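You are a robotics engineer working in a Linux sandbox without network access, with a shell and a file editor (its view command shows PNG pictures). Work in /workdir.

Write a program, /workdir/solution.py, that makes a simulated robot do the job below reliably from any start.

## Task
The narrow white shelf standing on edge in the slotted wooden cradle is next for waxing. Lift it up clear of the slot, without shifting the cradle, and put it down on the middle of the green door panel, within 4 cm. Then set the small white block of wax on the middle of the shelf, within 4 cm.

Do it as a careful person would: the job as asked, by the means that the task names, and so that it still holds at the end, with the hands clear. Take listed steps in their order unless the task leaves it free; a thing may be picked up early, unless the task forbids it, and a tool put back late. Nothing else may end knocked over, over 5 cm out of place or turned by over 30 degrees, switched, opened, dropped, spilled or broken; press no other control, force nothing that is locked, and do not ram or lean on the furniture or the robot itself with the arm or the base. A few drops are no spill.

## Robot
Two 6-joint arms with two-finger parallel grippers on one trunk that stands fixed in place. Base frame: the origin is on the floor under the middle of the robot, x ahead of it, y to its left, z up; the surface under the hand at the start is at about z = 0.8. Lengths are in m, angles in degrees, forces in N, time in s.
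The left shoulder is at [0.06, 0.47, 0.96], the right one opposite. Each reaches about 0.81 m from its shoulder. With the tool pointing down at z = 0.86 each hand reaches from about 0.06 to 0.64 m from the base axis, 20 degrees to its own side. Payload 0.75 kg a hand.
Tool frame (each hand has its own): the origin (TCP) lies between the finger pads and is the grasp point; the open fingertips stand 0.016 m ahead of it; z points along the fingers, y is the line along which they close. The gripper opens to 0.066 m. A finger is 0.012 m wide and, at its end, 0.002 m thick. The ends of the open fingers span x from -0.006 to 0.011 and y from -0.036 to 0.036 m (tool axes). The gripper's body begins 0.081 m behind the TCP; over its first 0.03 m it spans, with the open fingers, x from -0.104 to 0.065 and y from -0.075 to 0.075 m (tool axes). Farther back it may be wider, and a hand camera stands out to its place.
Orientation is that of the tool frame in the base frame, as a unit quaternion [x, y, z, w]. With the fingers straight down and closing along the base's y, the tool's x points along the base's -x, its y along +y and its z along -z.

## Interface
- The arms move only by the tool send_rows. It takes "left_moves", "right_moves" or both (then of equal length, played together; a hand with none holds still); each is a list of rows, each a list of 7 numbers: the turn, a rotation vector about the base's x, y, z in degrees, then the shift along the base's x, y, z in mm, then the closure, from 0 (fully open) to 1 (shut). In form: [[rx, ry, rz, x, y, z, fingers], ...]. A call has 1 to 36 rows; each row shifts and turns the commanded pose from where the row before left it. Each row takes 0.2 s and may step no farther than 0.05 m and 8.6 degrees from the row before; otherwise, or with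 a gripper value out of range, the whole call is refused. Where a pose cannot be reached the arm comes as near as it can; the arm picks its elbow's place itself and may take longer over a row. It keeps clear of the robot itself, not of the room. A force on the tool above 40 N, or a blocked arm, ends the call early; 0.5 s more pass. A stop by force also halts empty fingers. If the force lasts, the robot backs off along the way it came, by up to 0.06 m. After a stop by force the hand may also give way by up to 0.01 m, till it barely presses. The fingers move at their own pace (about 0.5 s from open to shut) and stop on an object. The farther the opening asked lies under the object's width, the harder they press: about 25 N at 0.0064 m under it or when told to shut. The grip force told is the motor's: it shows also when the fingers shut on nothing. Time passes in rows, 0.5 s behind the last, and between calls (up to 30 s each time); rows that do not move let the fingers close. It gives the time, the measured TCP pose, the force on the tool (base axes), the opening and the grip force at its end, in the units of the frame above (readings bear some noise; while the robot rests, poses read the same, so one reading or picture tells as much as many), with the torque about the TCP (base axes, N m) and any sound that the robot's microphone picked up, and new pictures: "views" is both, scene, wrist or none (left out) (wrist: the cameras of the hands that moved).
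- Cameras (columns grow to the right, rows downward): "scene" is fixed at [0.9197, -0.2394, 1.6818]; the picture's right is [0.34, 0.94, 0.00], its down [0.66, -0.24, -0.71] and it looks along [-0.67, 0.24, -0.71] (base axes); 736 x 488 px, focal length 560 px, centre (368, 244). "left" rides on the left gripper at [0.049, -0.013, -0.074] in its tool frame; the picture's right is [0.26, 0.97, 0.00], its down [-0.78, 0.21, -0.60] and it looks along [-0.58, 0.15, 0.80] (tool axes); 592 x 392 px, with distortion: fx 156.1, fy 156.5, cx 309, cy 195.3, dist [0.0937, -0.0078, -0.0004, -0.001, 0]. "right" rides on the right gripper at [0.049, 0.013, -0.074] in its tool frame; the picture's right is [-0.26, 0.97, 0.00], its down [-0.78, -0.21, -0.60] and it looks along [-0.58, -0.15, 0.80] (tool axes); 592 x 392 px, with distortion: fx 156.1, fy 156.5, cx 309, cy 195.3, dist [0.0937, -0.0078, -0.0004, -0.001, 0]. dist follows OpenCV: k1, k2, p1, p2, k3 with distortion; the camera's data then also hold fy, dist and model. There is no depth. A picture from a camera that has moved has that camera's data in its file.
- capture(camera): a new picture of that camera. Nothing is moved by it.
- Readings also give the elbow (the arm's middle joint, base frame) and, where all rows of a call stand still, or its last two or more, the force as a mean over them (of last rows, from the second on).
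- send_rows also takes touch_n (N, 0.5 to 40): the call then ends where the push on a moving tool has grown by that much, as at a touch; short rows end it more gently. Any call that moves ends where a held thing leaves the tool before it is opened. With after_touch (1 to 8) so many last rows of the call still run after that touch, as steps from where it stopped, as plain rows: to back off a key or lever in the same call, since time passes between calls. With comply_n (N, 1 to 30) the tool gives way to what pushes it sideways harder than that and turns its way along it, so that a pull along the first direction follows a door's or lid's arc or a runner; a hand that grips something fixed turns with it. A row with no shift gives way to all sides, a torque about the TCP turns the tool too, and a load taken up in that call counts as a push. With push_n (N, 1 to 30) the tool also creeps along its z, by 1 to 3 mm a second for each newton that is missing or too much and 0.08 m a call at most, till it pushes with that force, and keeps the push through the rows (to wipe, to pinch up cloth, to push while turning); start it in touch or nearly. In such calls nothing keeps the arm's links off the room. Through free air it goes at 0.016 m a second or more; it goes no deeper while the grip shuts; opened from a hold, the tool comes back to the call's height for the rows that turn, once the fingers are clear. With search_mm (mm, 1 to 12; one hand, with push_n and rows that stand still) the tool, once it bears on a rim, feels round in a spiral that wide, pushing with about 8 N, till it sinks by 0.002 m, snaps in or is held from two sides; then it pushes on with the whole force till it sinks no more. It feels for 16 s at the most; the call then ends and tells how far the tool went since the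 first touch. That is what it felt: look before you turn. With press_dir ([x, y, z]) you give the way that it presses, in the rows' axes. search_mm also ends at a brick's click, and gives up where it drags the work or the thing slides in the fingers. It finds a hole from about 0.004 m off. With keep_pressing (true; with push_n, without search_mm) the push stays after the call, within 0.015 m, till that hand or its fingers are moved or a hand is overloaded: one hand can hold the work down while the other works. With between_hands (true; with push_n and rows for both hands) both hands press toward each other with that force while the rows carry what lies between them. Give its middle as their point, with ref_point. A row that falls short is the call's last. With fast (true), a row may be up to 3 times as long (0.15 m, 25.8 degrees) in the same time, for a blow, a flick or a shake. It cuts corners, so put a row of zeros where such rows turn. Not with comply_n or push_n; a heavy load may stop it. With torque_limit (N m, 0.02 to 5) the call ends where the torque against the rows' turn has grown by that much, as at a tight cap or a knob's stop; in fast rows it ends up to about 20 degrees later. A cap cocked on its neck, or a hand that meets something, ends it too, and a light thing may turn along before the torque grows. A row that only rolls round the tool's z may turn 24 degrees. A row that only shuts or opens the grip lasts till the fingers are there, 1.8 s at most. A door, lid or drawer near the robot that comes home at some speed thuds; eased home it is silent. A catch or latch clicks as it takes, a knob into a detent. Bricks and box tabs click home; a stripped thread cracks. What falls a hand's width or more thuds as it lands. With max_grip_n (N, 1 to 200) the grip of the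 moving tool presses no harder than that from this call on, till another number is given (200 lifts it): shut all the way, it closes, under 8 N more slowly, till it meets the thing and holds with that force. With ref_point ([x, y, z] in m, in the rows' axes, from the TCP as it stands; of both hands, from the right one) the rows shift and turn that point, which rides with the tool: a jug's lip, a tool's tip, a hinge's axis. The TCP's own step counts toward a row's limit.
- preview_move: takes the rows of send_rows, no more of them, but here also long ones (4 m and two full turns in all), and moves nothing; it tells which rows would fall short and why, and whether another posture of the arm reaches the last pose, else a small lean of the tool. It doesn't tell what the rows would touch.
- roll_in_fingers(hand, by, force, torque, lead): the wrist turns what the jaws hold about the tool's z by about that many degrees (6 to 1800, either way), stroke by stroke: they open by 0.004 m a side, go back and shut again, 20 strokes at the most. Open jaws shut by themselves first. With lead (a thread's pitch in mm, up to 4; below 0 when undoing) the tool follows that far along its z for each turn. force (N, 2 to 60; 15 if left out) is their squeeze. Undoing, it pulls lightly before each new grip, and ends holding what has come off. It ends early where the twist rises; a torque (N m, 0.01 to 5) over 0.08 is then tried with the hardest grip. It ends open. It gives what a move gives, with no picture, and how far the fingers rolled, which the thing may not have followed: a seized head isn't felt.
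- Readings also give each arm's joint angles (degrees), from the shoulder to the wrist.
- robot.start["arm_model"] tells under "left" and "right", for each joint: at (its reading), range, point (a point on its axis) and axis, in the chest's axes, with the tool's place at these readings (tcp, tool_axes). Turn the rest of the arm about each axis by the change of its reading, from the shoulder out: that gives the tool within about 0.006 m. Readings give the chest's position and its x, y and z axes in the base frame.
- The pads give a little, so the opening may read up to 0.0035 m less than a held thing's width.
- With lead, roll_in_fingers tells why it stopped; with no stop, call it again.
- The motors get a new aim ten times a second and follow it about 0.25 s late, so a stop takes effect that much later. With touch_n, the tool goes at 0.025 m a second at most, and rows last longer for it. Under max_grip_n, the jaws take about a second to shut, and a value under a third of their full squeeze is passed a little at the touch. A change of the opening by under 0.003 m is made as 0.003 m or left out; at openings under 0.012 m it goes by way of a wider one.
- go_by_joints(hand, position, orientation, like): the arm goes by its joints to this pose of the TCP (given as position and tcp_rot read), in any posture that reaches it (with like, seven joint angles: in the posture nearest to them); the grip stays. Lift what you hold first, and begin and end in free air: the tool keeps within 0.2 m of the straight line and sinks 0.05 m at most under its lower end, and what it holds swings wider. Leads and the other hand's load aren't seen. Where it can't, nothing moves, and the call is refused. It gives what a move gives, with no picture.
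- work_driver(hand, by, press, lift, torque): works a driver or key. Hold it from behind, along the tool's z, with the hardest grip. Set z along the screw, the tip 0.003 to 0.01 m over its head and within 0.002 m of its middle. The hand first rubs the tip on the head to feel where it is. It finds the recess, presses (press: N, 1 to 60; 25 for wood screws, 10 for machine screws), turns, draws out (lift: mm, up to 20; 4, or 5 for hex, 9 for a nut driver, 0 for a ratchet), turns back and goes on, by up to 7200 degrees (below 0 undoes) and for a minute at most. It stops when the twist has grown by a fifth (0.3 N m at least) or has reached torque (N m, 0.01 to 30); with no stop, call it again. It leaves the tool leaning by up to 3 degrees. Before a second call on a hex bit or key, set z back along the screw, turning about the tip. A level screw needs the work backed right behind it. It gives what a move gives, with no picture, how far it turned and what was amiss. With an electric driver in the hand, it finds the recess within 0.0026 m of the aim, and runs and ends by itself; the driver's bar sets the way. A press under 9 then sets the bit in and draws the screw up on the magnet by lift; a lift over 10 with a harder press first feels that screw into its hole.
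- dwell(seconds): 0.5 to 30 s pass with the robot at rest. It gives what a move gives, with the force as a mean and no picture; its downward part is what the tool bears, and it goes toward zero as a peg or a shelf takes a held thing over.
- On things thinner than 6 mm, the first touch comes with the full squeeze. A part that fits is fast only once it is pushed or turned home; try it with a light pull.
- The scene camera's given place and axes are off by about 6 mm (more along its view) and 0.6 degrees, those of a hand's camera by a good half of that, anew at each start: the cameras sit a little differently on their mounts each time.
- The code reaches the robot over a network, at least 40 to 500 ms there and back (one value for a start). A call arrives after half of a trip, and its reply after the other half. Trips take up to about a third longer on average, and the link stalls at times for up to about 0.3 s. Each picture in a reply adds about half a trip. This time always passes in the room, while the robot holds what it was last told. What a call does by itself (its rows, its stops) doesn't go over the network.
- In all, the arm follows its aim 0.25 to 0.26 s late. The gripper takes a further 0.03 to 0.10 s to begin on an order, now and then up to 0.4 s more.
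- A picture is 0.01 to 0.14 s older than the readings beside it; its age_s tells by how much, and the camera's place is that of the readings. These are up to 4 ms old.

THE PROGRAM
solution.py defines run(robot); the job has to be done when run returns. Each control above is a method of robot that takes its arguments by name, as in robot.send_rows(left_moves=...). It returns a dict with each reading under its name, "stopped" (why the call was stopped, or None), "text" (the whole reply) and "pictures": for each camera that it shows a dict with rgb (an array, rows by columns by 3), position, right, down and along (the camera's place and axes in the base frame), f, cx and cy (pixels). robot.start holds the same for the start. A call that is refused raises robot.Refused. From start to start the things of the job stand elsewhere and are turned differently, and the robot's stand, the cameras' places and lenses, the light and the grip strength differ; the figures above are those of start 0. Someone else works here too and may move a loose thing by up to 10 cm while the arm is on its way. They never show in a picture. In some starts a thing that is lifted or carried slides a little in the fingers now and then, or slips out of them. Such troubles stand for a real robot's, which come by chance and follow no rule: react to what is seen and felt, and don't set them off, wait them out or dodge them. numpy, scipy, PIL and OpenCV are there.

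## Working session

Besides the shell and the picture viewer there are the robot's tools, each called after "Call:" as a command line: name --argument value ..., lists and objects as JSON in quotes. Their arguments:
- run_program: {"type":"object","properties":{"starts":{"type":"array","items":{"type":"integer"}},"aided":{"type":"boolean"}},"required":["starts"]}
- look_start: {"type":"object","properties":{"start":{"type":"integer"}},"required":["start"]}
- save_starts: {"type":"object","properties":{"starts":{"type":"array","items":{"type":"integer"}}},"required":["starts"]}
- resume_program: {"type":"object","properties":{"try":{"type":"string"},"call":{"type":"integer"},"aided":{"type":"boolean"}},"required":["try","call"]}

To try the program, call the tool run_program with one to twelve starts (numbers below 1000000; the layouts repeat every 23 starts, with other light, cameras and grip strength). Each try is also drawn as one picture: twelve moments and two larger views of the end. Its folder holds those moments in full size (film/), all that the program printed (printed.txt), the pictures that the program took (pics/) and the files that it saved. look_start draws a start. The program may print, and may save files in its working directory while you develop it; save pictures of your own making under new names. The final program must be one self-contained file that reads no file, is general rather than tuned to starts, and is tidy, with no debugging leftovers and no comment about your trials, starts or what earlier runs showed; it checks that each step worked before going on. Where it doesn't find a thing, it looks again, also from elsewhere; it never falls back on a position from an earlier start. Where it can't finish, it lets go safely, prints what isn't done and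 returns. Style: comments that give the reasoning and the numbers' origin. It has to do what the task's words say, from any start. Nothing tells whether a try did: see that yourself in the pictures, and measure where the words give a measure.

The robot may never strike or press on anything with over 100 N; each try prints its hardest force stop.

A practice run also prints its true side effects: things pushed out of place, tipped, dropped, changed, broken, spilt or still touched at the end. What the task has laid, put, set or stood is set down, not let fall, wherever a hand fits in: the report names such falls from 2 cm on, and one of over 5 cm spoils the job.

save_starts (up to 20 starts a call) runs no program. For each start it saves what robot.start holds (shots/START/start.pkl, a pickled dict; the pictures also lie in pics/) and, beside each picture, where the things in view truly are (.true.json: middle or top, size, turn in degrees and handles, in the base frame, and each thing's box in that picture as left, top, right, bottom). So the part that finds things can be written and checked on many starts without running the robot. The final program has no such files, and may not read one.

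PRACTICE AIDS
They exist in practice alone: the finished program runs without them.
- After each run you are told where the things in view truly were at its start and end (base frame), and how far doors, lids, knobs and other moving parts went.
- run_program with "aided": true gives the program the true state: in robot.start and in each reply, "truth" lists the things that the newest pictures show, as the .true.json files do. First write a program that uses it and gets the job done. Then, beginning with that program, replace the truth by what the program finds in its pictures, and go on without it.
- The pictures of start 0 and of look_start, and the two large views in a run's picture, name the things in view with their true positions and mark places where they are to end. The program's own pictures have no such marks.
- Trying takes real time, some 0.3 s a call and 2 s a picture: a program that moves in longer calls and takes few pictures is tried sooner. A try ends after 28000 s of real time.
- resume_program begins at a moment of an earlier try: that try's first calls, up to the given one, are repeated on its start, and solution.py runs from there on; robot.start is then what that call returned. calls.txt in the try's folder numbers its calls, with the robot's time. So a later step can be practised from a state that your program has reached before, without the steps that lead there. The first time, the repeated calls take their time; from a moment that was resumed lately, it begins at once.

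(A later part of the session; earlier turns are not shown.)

View /tmp/m0.png

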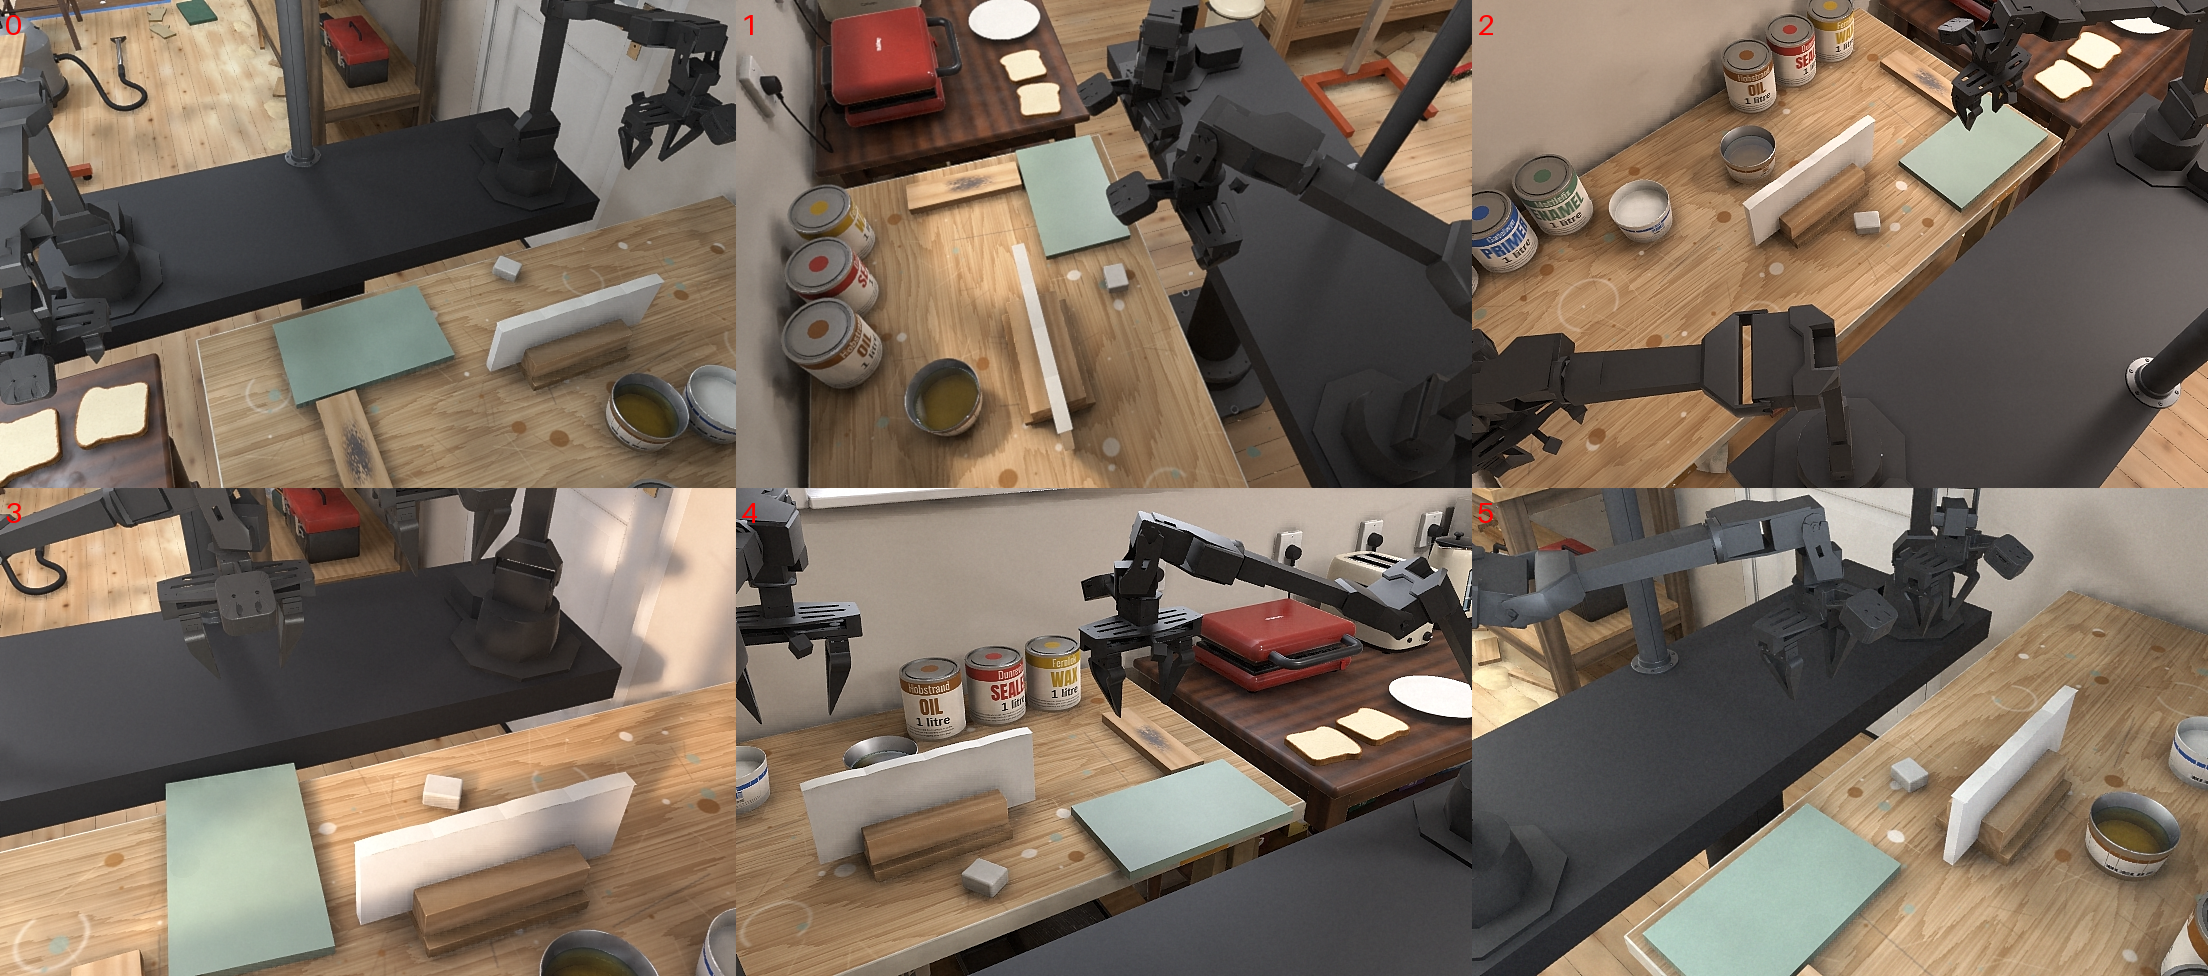

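View /tmp/m1.png

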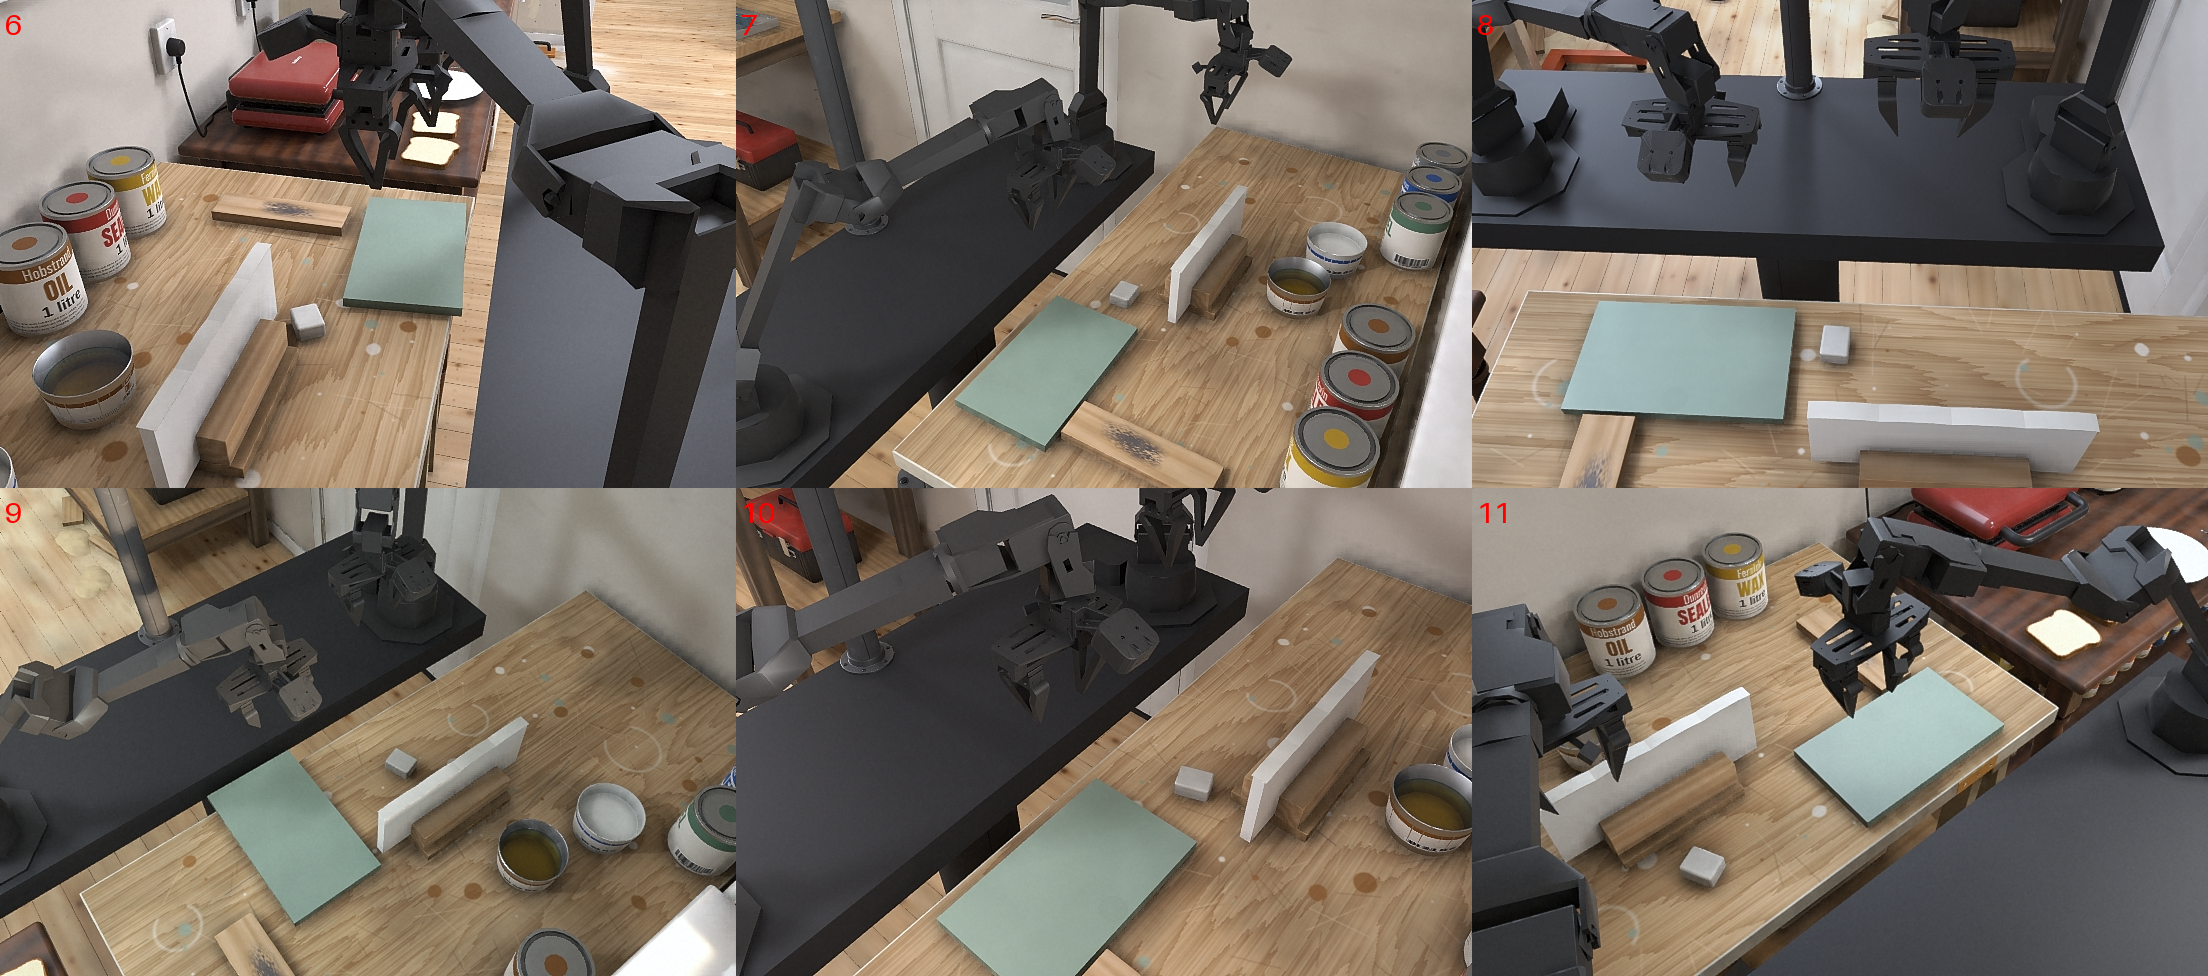

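View /tmp/m2.png

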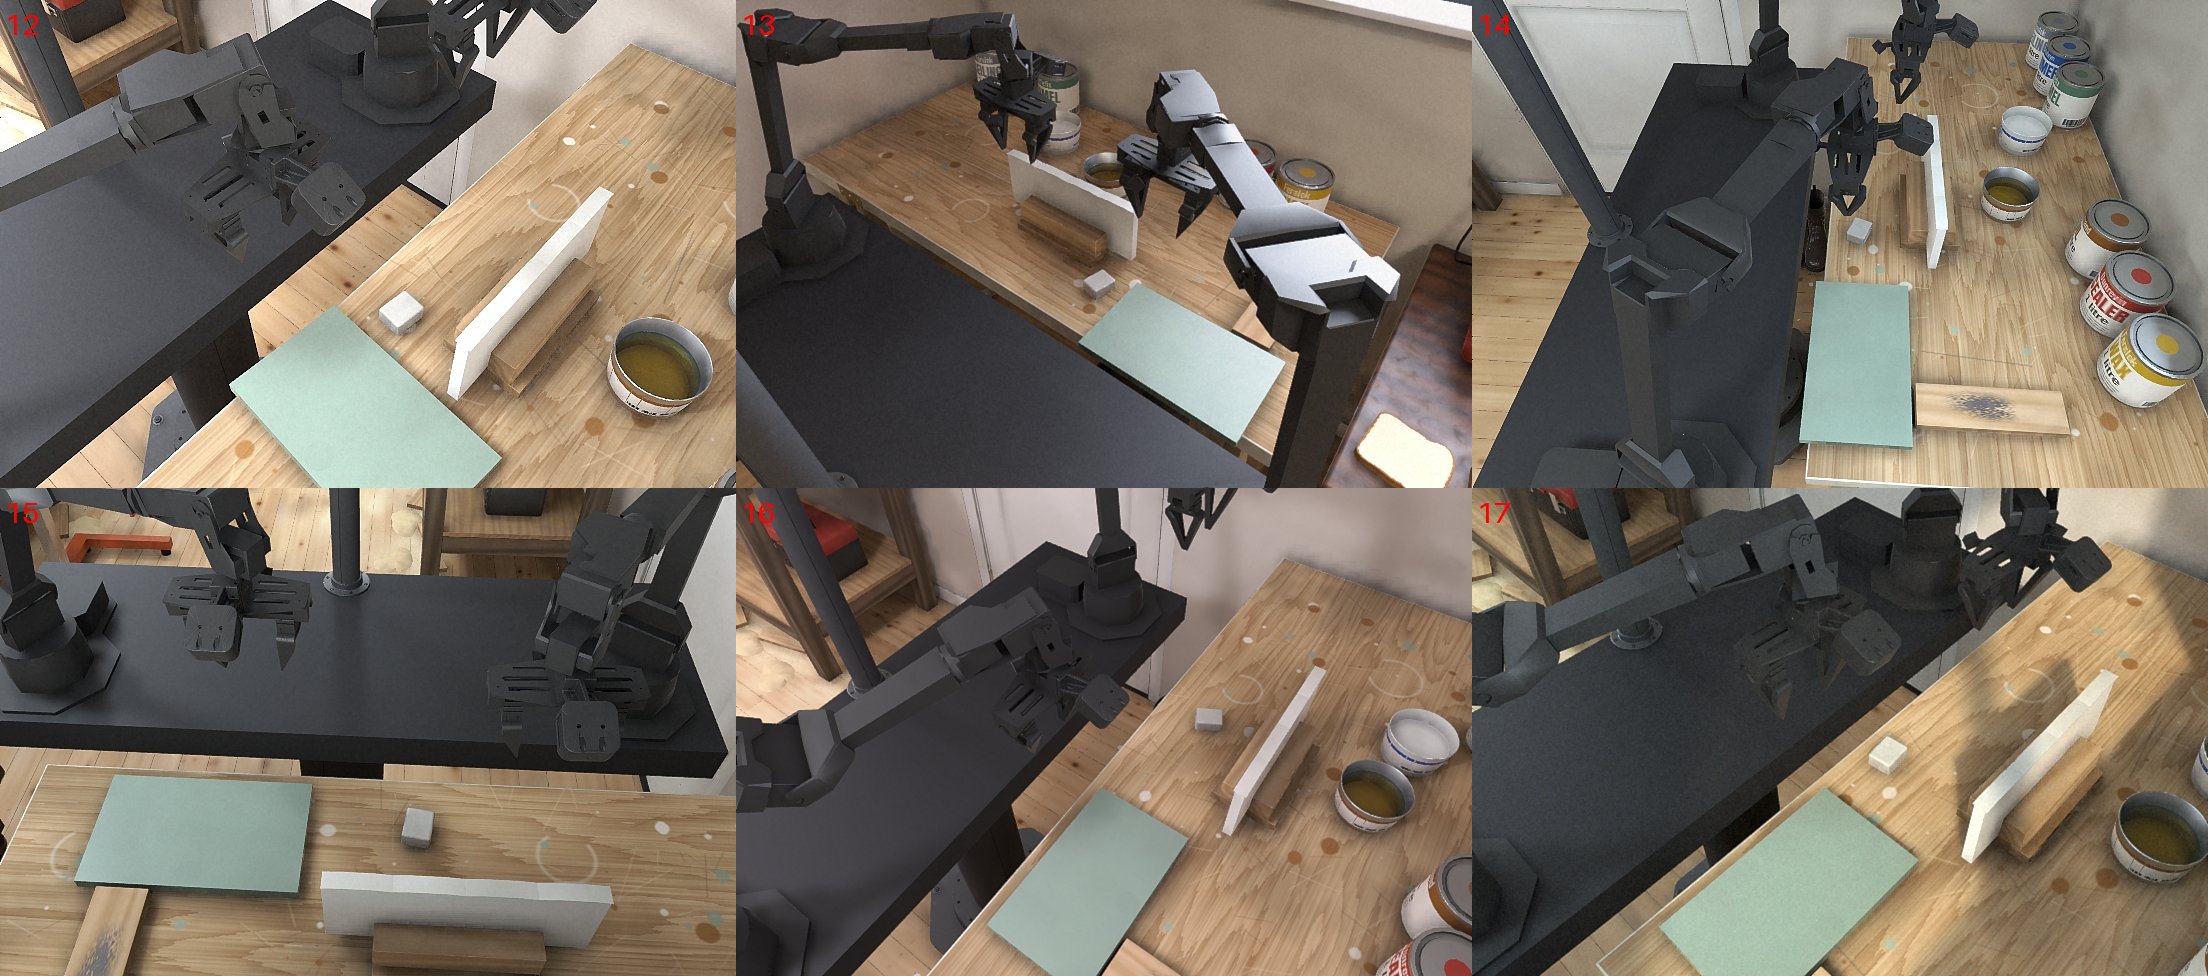

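View /tmp/m3.png

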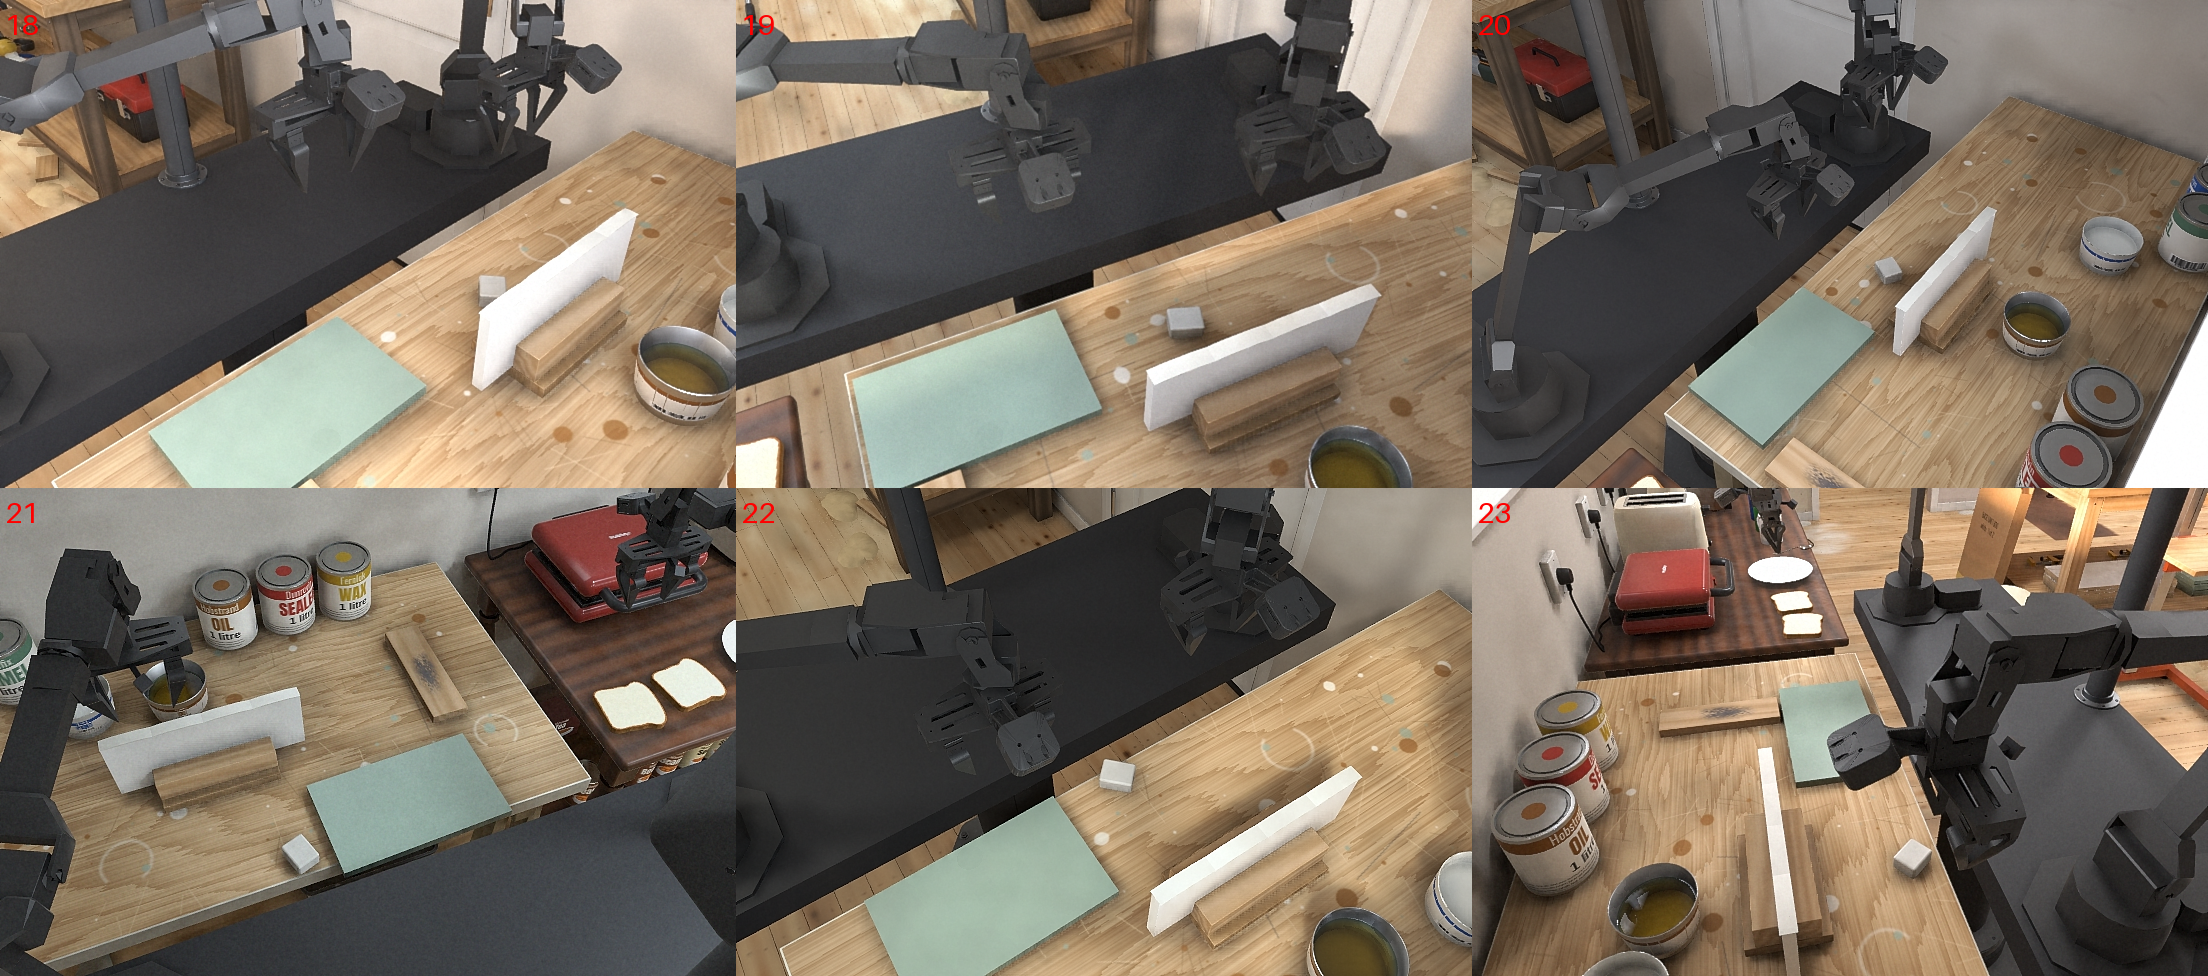

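```bash
cd /workdir; mkdir -p dev; cat > dev/common.py <<'E'
import json,pickle,numpy as np,cv2
def load(i):
    s=pickle.load(open(f'/workdir/shots/{i}/start.pkl','rb'))
    th={}
    for c in ('scene','left','right'):
        for t in json.load(open(f'/workdir/shots/{i}/pics/000_{c}.true.json'))['things']: th.setdefault(t['name'],t)
    return s,th
def ray(p,u,v):
    d=p['along']+p['right']*(u-p['cx'])/p['f']+p['down']*(v-p['cy'])/p['f']
    return p['position'],d/np.linalg.norm(d)
def tri(obs):
    A=np.zeros((3,3));b=np.zeros(3)
    for i,u,v in obs:
        o,d=ray(load(i)[0]['pictures']['scene'],u,v)
        M=np.eye(3)-np.outer(d,d);A+=M;b+=M@o
    return np.linalg.solve(A,b)
E
cd dev; python - <<'E'
from common import *
print('plate corner top',tri([(0,599,199),(8,2164-1472,247),(7,1154-736,150),(10,1249-736,589-488),(18,550,143),(20,1930-1472,130)]))
print('plate corner bottom',tri([(0,597,216),(8,2152-1472,270),(18,548,171)]))
print('pole',tri([(0,303,156),(8,1798-1472,87),(15,346,581-488),(18,183,177)]))
for i,u,v in [(0,197,340),(8,1528-1472,292),(14,1806-1472,482),(13,1079-736,830-488),(19,845-736,374)]:
    o,d=ray(load(i)[0]['pictures']['scene'],u,v); print(i,o+d*(0.8-o[2])/d[2])
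for i in range(40):
    for t in load(i)[1].values():
        if 'batten' in t['name']: print(t); break
    else: continue
    break
m=load(0)[0]['arm_model']['left']
P=np.array(m['point']); print([np.linalg.norm(P[a]-P[b]) for a,b in((1,3),(3,5),(3,4))],np.linalg.norm(P[5]-m['tcp']))
for i in (0,1,2,5,13):
  for h in ('left','right'):
    m=load(i)[0]['arm_model'][h];P=np.array(m['point']);a=m['at']
    u=P[3]-P[1];f=P[5]-P[3]
    print(h,a,'upper from vertical',np.degrees(np.arccos(u[2]/np.linalg.norm(u))).round(2),'fore from vertical',np.degrees(np.arccos(f[2]/np.linalg.norm(f))).round(2),np.linalg.norm(u).round(4),np.linalg.norm(f).round(4),np.linalg.norm(P[5]-m['tcp']).round(4))
E
```

```text
plate corner top [0.17006332 0.61826254 0.82547621]
plate corner bottom [0.16883774 0.62745542 0.76254828]
pole [-2.01443677e-01  7.65324444e-04  8.43550937e-01]
0 [ 0.22167603 -0.33241796  0.8       ]
8 [ 0.29797751 -0.3623186   0.8       ]
14 [ 0.23017505 -0.43483567  0.8       ]
13 [ 0.1989487  -0.06059225  0.8       ]
19 [ 0.23402984 -0.36045962  0.8       ]
{'name': 'pencilled batten', 'centre': [0.56, -0.287, 0.809], 'size': [0.24, 0.07, 0.019], 'yaw': 180.0, 'tilt': 0, 'foot_top_z': [0.8, 0.819], 'box': [408, 48, 495, 118]}
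[np.float64(0.305846595534428), np.float64(0.29993187559844314), np.float64(0.19997312319409324)] 0.1997112665825341
left [5.09, -5.47, 0.0, 81.89, -0.01, 104.22, 4.99] upper from vertical 5.76 fore from vertical 76.42 0.3058 0.2999 0.1997
right [0.06, -3.9, 0.0, 99.06, 0.13, 85.41, -0.2] upper from vertical 7.32 fore from vertical 95.16 0.3059 0.3 0.1998
left [49.53, 2.71, 0.0, 78.99, 0.1, 98.86, 49.45] upper from vertical 13.93 fore from vertical 81.7 0.3059 0.3 0.1998
right [61.79, 25.76, 0.0, 54.4, 0.06, 100.55, 61.7] upper from vertical 36.99 fore from vertical 80.15 0.3059 0.2999 0.1998
left [-49.09, 2.35, 0.0, 89.92, -0.08, 89.91, -49.1] upper from vertical 13.58 fore from vertical 92.27 0.3059 0.3 0.1997
right [60.82, 18.56, 0.0, 65.71, -0.04, 96.43, 60.75] upper from vertical 29.78 fore from vertical 84.26 0.3058 0.3001 0.1997
left [50.57, 9.56, 0.0, 78.43, -0.01, 92.69, 50.45] upper from vertical 20.79 fore from vertical 87.98 0.3058 0.3001 0.1998
right [60.83, 19.29, 0.0, 64.66, 0.03, 96.9, 60.74] upper from vertical 30.51 fore from vertical 83.95 0.3059 0.3 0.1997
left [51.08, 12.73, 0.0, 74.16, 0.05, 93.88, 50.97] upper from vertical 23.95 fore from vertical 86.89 0.3058 0.3 0.1997
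right [50.37, 8.35, 0.0, 80.0, 0.0, 92.35, 50.29] upper from vertical 19.57 fore from vertical 88.36 0.3059 0.3 0.1997
```

```bash
cd /workdir/dev; cat > kin.py <<'E'
import numpy as np
from scipy.spatial.transform import Rotation as Rot
Z=np.array([0,0,1.])
SH={'left':np.array([.06,.47,.96]),'right':np.array([.06,-.47,.96])}
def ik(hand,p,R):
    w=p-0.1997*R[:,2]-SH[hand]; d=np.linalg.norm(w)
    a,b=.3059,.3
    if d>a+b: return None,d
    yaw=np.arctan2(w[1],w[0]); el=np.arctan2(np.hypot(*w[:2]),w[2])
    up=el-np.arccos((a*a+d*d-b*b)/(2*a*d)); fo=el+np.arccos((b*b+d*d-a*a)/(2*b*d))
    F=Rot.from_euler('ZY',[yaw,fo]).as_matrix()
    e=Rot.from_matrix(F.T@R).as_euler('ZYZ',degrees=True)
    return np.r_[np.degrees([yaw,up-np.radians(11.22),fo-up+np.radians(11.22)]),e].round(0),d
def hd(a): return np.array([np.cos(np.radians(a)),np.sin(np.radians(a)),0])
def grip(c,u,w,al,depth=.018):
    ca,sa=np.cos(np.radians(al)),np.sin(np.radians(al))
    z=-ca*w-sa*u;x=ca*u-sa*w
    return c+(0.06-depth)*w,np.c_[x,np.cross(z,x),z]
E
python - <<'E'
from common import *; from kin import *
np.set_printoptions(suppress=True,precision=3,linewidth=200)
for al,be in((25,35),):
  for i in range(23):
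    s,th=load(i)
    c=np.array(th['narrow shelf']['centre']);D=np.array(th['small door']['centre']);yaw=th['small door']['yaw']
    p,R=grip(c,hd(90),Z,al); q,d=ik('left',p,R); q2,d2=ik('left',p+[0,0,.08],R)
    out=f'{i} pick {q} {d:.3f} {d2:.3f} door {D[:2]} {yaw}:'
    h0=(yaw+90+135)%180-135
    for dv in (0,-10,-20):
        h=hd(h0+dv); sg=1 if h0>-50 else -1
        u=hd(h0+dv+90*sg); w=-np.cos(np.radians(be))*h+np.sin(np.radians(be))*Z
        n=np.sin(np.radians(be))*h+np.cos(np.radians(be))*Z
        cc=D+[0,0,.008]+.06*h+.06*w+.008*n
        p,R=grip(cc,u,w,al); q,d=ik('left',p,R)
        out+=f' | {q} {d:.3f}'
    print(out)
E
```

```text
0 pick [-10.  19.  96. -28.  64.  92.] 0.449 0.480 door [ 0.345 -0.039] -90.0: | [-74.  33.  98.  90.  37. -44.] 0.441 | [-71.  30. 103. 105.  28. -51.] 0.420 | [-67.  28. 107. 129.  19. -67.] 0.405
1 pick [-24.  35.  68. -25.  68.  74.] 0.532 0.559 door [ 0.395 -0.17 ] -90.0: | [-73.  60.  44.  59.  43.  -3.] 0.581 | [-71.  54.  56.  62.  30.  -2.] 0.560 | [-68.  50.  63.  60.  18.   5.] 0.545
2 pick [-30.  29.  78. -25.  62.  70.] 0.505 0.533 door [ 0.345 -0.207] -90.0: | [-79.  73.  18.  52.  55.   7.] 0.605 | [-77.  60.  44.  57.  38.   2.] 0.581 | [-74.  55.  54.  56.  25.   7.] 0.563
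3 pick [-22.  23.  88. -27.  61.  80.] 0.474 0.504 door [ 0.347 -0.052] 175.0: | [ -58.   29.  106. -154.   14.   85.] 0.411 | [ -54.   30.  103. -118.   21.   57.] 0.421 | [-50.  32.  99. -97.  30.  45.] 0.438
4 pick [-22.  23.  89. -27.  61.  80.] 0.471 0.501 door [ 0.343 -0.13 ] -90.0: | [-77.  47.  70.  72.  42. -23.] 0.529 | [-75.  43.  78.  80.  30. -25.] 0.506 | [-72.  40.  84.  91.  19. -29.] 0.489
5 pick [-31.  31.  76. -24.  62.  68.] 0.510 0.538 door [ 0.345 -0.218] -90.0: | None 0.615 | [-77.  64.  36.  53.  40.   7.] 0.592 | [-74.  58.  49.  52.  27.  12.] 0.574
6 pick [-18.  21.  92. -27.  62.  84.] 0.463 0.493 door [ 0.316 -0.121] 95.0: | [-81.  47.  70.  71.  49. -26.] 0.529 | [-79.  42.  79.  78.  37. -29.] 0.502 | [-76.  39.  86.  89.  26. -33.] 0.481
7 pick [-20.  22.  90. -27.  62.  82.] 0.468 0.498 door [ 0.345 -0.115] -90.0: | [-77.  45.  75.  75.  40. -26.] 0.515 | [-74.  41.  83.  84.  29. -29.] 0.492 | [-71.  38.  88.  98.  18. -36.] 0.476
8 pick [-17.  31.  76. -26.  68.  82.] 0.511 0.539 door [ 0.395 -0.107] -90.0: | [-71.  46.  73.  75.  36. -23.] 0.521 | [-68.  42.  80.  83.  24. -25.] 0.501 | [-65.  40.  84.  97.  13. -32.] 0.487
9 pick [-20.  23.  90. -27.  61.  81.] 0.470 0.499 door [ 0.352 -0.03 ] -1.0: | [ -58.   26.  110. -168.   16.   97.] 0.393 | [ -53.   27.  108. -129.   20.   67.] 0.401 | [ -49.   29.  104. -105.   28.   52.] 0.417
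10 pick [-17.  21.  92. -27.  62.  85.] 0.460 0.491 door [ 0.345 -0.089] -90.0: | [-76.  40.  83.  80.  39. -33.] 0.490 | [-73.  37.  90.  91.  28. -37.] 0.467 | [-70.  34.  95. 110.  18. -48.] 0.451
11 pick [-20.  23.  90. -27.  61.  81.] 0.469 0.499 door [ 0.345 -0.119] -90.0: | [-77.  45.  73.  74.  41. -25.] 0.519 | [-74.  41.  81.  83.  29. -28.] 0.496 | [-71.  39.  87.  96.  18. -34.] 0.480
12 pick [-21.  25.  86. -26.  62.  80.] 0.481 0.510 door [ 0.424 -0.037] 175.0: | [ -49.   33.   97. -117.   16.   54.] 0.445 | [-45.  36.  92. -96.  26.  40.] 0.460 | [-42.  39.  86. -83.  36.  34.] 0.481
13 pick [-36.  24.  87. -24.  56.  66.] 0.477 0.506 door [ 0.295 -0.23 ] -90.0: | None 0.620 | [-82.  65.  34.  54.  45.   4.] 0.594 | [-79.  58.  49.  56.  31.   6.] 0.574
14 pick [-35.  25.  85. -24.  57.  66.] 0.485 0.514 door [ 0.305 -0.23 ] -90.0: | None 0.621 | [-81.  66.  32.  53.  45.   6.] 0.596 | [-78.  58.  47.  54.  30.   8.] 0.576
15 pick [-25.  26.  85. -26.  61.  76.] 0.486 0.514 door [ 0.345 -0.163] -90.0: | [-78.  54.  55.  65.  45. -13.] 0.562 | [-75.  49.  66.  70.  32. -14.] 0.539 | [-72.  46.  73.  76.  20. -14.] 0.521
16 pick [-13.  29.  79. -26.  68.  86.] 0.502 0.530 door [ 0.395 -0.072] -90.0: | [-70.  40.  84.  83.  34. -32.] 0.488 | [-67.  37.  90.  96.  23. -38.] 0.469 | [-63.  35.  94. 120.  13. -54.] 0.456
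17 pick [-24.  25.  86. -26.  61.  77.] 0.481 0.510 door [ 0.345 -0.151] -90.0: | [-78.  52.  61.  68.  43. -17.] 0.550 | [-75.  47.  70.  74.  31. -18.] 0.527 | [-72.  44.  77.  81.  19. -19.] 0.510
18 pick [-26.  26.  84. -26.  61.  75.] 0.488 0.517 door [ 0.345 -0.17 ] -90.0: | [-78.  56.  52.  63.  46. -11.] 0.568 | [-76.  51.  63.  68.  33. -12.] 0.545 | [-73.  47.  70.  72.  21. -10.] 0.528
19 pick [-31.  31.  76. -24.  62.  68.] 0.511 0.539 door [ 0.345 -0.22 ] -90.0: | None 0.617 | [-77.  65.  34.  52.  41.   8.] 0.594 | [-74.  58.  47.  51.  27.  13.] 0.576
20 pick [-29.  28.  80. -25.  61.  71.] 0.499 0.528 door [ 0.326 -0.129] 88.0: | [-79.  45.  73.  74.  41. -25.] 0.520 | [-76.  41.  81.  83.  29. -28.] 0.497 | [-73.  39.  86.  96.  18. -34.] 0.480
21 pick [-15.  20.  93. -27.  62.  87.] 0.457 0.488 door [ 0.297 -0.012] 92.0: | [-81.  28. 106.  89.  43. -50.] 0.410 | [-78.  25. 112. 104.  34. -56.] 0.385 | [-73.  23. 117. 124.  27. -68.] 0.366
22 pick [-29.  29.  80. -25.  61.  71.] 0.501 0.529 door [ 0.324 -0.161] 91.0: | [-80.  54.  57.  66.  47. -16.] 0.558 | [-78.  48.  68.  72.  35. -17.] 0.534 | [-75.  45.  75.  78.  23. -18.] 0.515
```

```bash
cd /workdir; cat > solution.py <<'E'
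import pickle
import numpy as np
from scipy.spatial.transform import Rotation as Rot
np.set_printoptions(suppress=True, precision=4, linewidth=200)
Z = np.array([0, 0, 1.])
def hd(a): return np.array([np.cos(np.radians(a)), np.sin(np.radians(a)), 0])
def grip(c,u,w,al,depth=.018):
    ca,sa=np.cos(np.radians(al)),np.sin(np.radians(al))
    z=-ca*w-sa*u;x=ca*u-sa*w
    return c+(0.06-depth)*w,np.c_[x,np.cross(z,x),z]
def aim(z,xhint):
    z=z/np.linalg.norm(z); x=xhint-z*(xhint@z); x/=np.linalg.norm(x)
    return np.c_[x,np.cross(z,x),z]
class B:
    def __init__(s,robot):
        s.r=robot; s.last=robot.start; s.log=[('start',robot.start)]; s.cl={'left':0,'right':0}; s.th={}
        s.note('start',robot.start)
    def note(s,tag,r):
        for t in r.get('truth',[]): s.th[t['name']]=t
        s.log.append((tag,r))
        if 'left_position' in r: s.last=r
    def pose(s,h): return np.array(s.last[h+'_position']),Rot.from_quat(s.last[h+'_tcp_rot']).as_matrix()
    def move(s,tag,h,p,R,cl=None,step=.03,turn=6,views=None,fix=0,**k):
        p0,R0=s.pose(h); rv=Rot.from_matrix(R@R0.T).as_rotvec(degrees=True); d=p-p0
        n=int(max(1,np.ceil(np.linalg.norm(d)/step),np.ceil(np.linalg.norm(rv)/turn)))
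        c0=s.cl[h]; c1=c0 if cl is None else cl; s.cl[h]=c1
        rows=[[*(rv/n),*(d*1000/n),c0+(c1-c0)*(i+1)/n] for i in range(n)]
        rows=[[float(x) for x in r] for r in rows]
        for i in range(0,n,36):
            kk=dict(k)
            if views and not fix and i+36>=n: kk['views']=views
            r=s.r.send_rows(**{h+'_moves':rows[i:i+36]},**kk); s.note(tag,r)
        p1,R1=s.pose(h)
        print(tag,h,'t',r['t'],'err',((p1-p)*1000).round(1),Rot.from_matrix(R1@R.T).as_rotvec(degrees=True).round(1),'F',r[h+'_contact_force'],'T',r[h+'_wrist_torque'],'w',r[h+'_width'],r[h+'_grip_force'],r[h+'_joint angles'],r['stopped'])
        if fix: s.move(tag+'+',h,p,R,views=views,fix=fix-1)
    def snap(s,tag):
        for c in('scene','left','right'): s.note(tag,s.r.capture(camera=c))
        print('   ',tag,[(n,s.th[n]['centre'],s.th[n].get('yaw'),s.th[n].get('tilt')) for n in('narrow shelf','edging cradle','small door','wax block') if n in s.th])
def run(robot):
    b=B(robot)
    try: job(b)
    finally: pickle.dump(b.log,open('log.pkl','wb'))
def job(b):
    th=b.th
    c=np.array(th['narrow shelf']['centre']);D=np.array(th['small door']['centre']);yaw=th['small door']['yaw']
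    pr=D+[.08,-.27,.25]
    b.move('park','right',pr,aim(D-pr,-Z),fix=1)
    al=25;be=35
    p,R=grip(c,hd(90),Z,al)
    b.move('above','left',p+[0,0,.13],R,fix=1); b.snap('above')
    b.move('pre','left',p+[0,0,.055],R,fix=2); b.snap('pre')
    print(b.last['text'])
    b.move('down','left',p,R,step=.015,fix=1); b.snap('down')
    b.move('shut','left',*b.pose('left'),cl=1); b.snap('shut')
    b.move('lift','left',p+[0,0,.09],R,step=.012); b.snap('lift')
    h0=(yaw+90+135)%180-135; dv=-15
    h=hd(h0+dv); sg=1 if h0>-50 else -1
    u=hd(h0+dv+90*sg)
    def lay(be):
        w=-np.cos(np.radians(be))*h+np.sin(np.radians(be))*Z
        n=np.sin(np.radians(be))*h+np.cos(np.radians(be))*Z
        return grip(D+[0,0,.008]+.06*h+.06*w+.008*n,u,w,al)
    p2,R2=lay(be)
    b.move('lift2','left',p+[0,0,.12],R)
    b.move('carry','left',p2+[0,0,.12],R2,step=.02,turn=4); b.snap('carry')
    b.move('low','left',p2+[0,0,.03],R2,step=.015,fix=1); b.snap('low')
    b.move('touch','left',p2,R2,step=.008); b.snap('touch')
    b.move('open','left',*b.pose('left'),cl=.5)
    b.move('open','left',*b.pose('left'),cl=.25)
    b.move('open','left',*b.pose('left'),cl=0); b.snap('open')
    b.move('sink','left',p2-[0,0,.02]-.012*h,R2,step=.006); b.snap('sink')
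    b.move('out','left',p2-[0,0,.02]-.06*h,R2,step=.006); b.snap('out')
    b.move('up','left',p2+[0,0,.1]-.06*h,R2); b.snap('up')
E
```

```text
(no output)
```

Call:
run_program --starts '[4]' --aided true

```text
start 4: the program ran to its end; ended at 48 s after 58 calls; force stops 0; side effects: none; picture: runs/003_start4/film.png
truly, at the start (base frame, m): narrow shelf middle [0.478, 0.22, 0.878], turned -90.0 degrees; small door middle [0.343, -0.13, 0.808], turned -90.0 degrees; wax block middle [0.343, 0.192, 0.812], turned 33.0 degrees; edging cradle middle [0.478, 0.22, 0.83], turned -90.0 degrees; pot of worktop oil middle [0.648, 0.25, 0.833], turned -90.0 degrees; pencilled batten middle [0.558, -0.21, 0.809], turned -180.0 degrees
truly, at the end (base frame, m): narrow shelf middle [0.328, -0.141, 0.824], turned -114.0 degrees; small door middle [0.343, -0.13, 0.808], turned -90.0 degrees; wax block middle [0.343, 0.192, 0.812], turned 33.0 degrees; slice of bread middle [0.39, -0.479, 0.807]; slice of bread middle [0.4, -0.619, 0.807]; pencilled batten middle [0.558, -0.21, 0.809], turned -180.0 degrees; sandwich press plate middle [0.723, -0.65, 0.893], turned to -0.0 degrees (shut 0.0, open 100.0); edging cradle middle [0.472, 0.221, 0.83], turned -93.0 degrees
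truly, parts that move: sandwich press plate turns from 0 (shut) to 100 (open) degrees: -0 at the start, -0 to -0 on the way, -0 at the end
0.8  0.5] [-0.2 -0.   0.1] F [1.9, -4.2, 1.5] T [-0.03, 0.31, -0.1] w 0.0158 24.2 [73.3, 38.4, 0.0, 80.1, -76.6, 25.0, 17.7] None
    low [('narrow shelf', [0.336, -0.147, 0.894], -112.0, 58), ('edging cradle', [0.472, 0.221, 0.83], -93.0, 0), ('small door', [0.343, -0.13, 0.808], -90.0, 0), ('wax block', [0.343, 0.192, 0.812], 33.0, 0)]
touch left t 35.4 err [-0.7  1.1 -0.3] [ 0.2 -0.2 -0. ] F [0.7, -3.0, 1.7] T [0.12, 0.08, 0.32] w 0.0158 23.7 [73.3, 41.2, 0.0, 81.4, -85.0, 24.5, 26.6] None
    touch [('narrow shelf', [0.335, -0.145, 0.862], -113.0, 58), ('edging cradle', [0.472, 0.221, 0.83], -93.0, 0), ('small door', [0.343, -0.13, 0.808], -90.0, 0), ('wax block', [0.343, 0.192, 0.812], 33.0, 0)]
open left t 37.3 err [-0.3  0.3 -1.3] [ 0.4 -0.1 -0.2] F [-0.7, -1.8, 1.0] T [0.01, -0.15, 0.25] w 0.0332 1.5 [73.3, 41.3, 0.0, 81.5, -85.2, 24.3, 26.6] None
open left t 38.2 err [-0.2 -0.1 -0.4] [-0.1  0.  -0.1] F [-0.5, -1.7, 1.0] T [0.01, -0.08, 0.31] w 0.0496 1.0 [73.3, 41.3, 0.0, 81.5, -85.2, 24.2, 26.6] None
open left t 39.3 err [-0.2  0.5 -0.8] [ 0.3 -0.  -0.1] F [-0.5, 5.1, 0.0] T [-0.05, -0.04, -0.2] w 0.0659 0.6 [73.3, 41.3, 0.0, 81.5, -84.7, 24.2, 25.9] None
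    open [('narrow shelf', [0.334, -0.141, 0.843], -113.0, 71), ('edging cradle', [0.472, 0.221, 0.83], -93.0, 0), ('small door', [0.343, -0.13, 0.808], -90.0, 0), ('wax block', [0.343, 0.192, 0.812], 33.0, 0)]
sink left t 41.6 err [ 2.3 -1.   6.9] [-0.5 -0.5 -0.3] F [1.5, -4.0, 3.6] T [-0.08, 0.22, -0.26] w 0.0659 0.6 [74.1, 42.0, 0.0, 83.2, -92.2, 24.8, 34.8] None
    sink [('narrow shelf', [0.331, -0.142, 0.837], -113.0, 77), ('edging cradle', [0.472, 0.221, 0.83], -93.0, 0), ('small door', [0.343, -0.13, 0.808], -90.0, 0), ('wax block', [0.343, 0.192, 0.812], 33.0, 0)]
out left t 45.0 err [13.7  3.4 -4.4] [ 0.1 -0.3  1.6] F [10.0, -16.0, -0.7] T [0.26, 0.63, -0.34] w 0.0656 0.1 [78.3, 40.1, 0.0, 89.6, -95.2, 30.0, 42.4] None
    out [('narrow shelf', [0.328, -0.141, 0.824], -114.0, 90), ('edging cradle', [0.472, 0.221, 0.83], -93.0, 0), ('small door', [0.343, -0.13, 0.808], -90.0, 0), ('wax block', [0.343, 0.192, 0.812], 33.0, 0)]
up left t 47.5 err [-13.1  -3.1 -22.1] [ 2.3  0.7 -1.6] F [0.6, 1.8, -8.1] T [-0.12, 0.03, -0.27] w 0.0656 0.1 [80.6, 29.0, 0.0, 85.5, -65.2, 31.9, 7.9] None
    up [('narrow shelf', [0.328, -0.141, 0.824], -114.0, 90), ('edging cradle', [0.472, 0.221, 0.83], -93.0, 0), ('small door', [0.343, -0.13, 0.808], -90.0, 0), ('wax block', [0.343, 0.192, 0.812], 33.0, 0)]
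```

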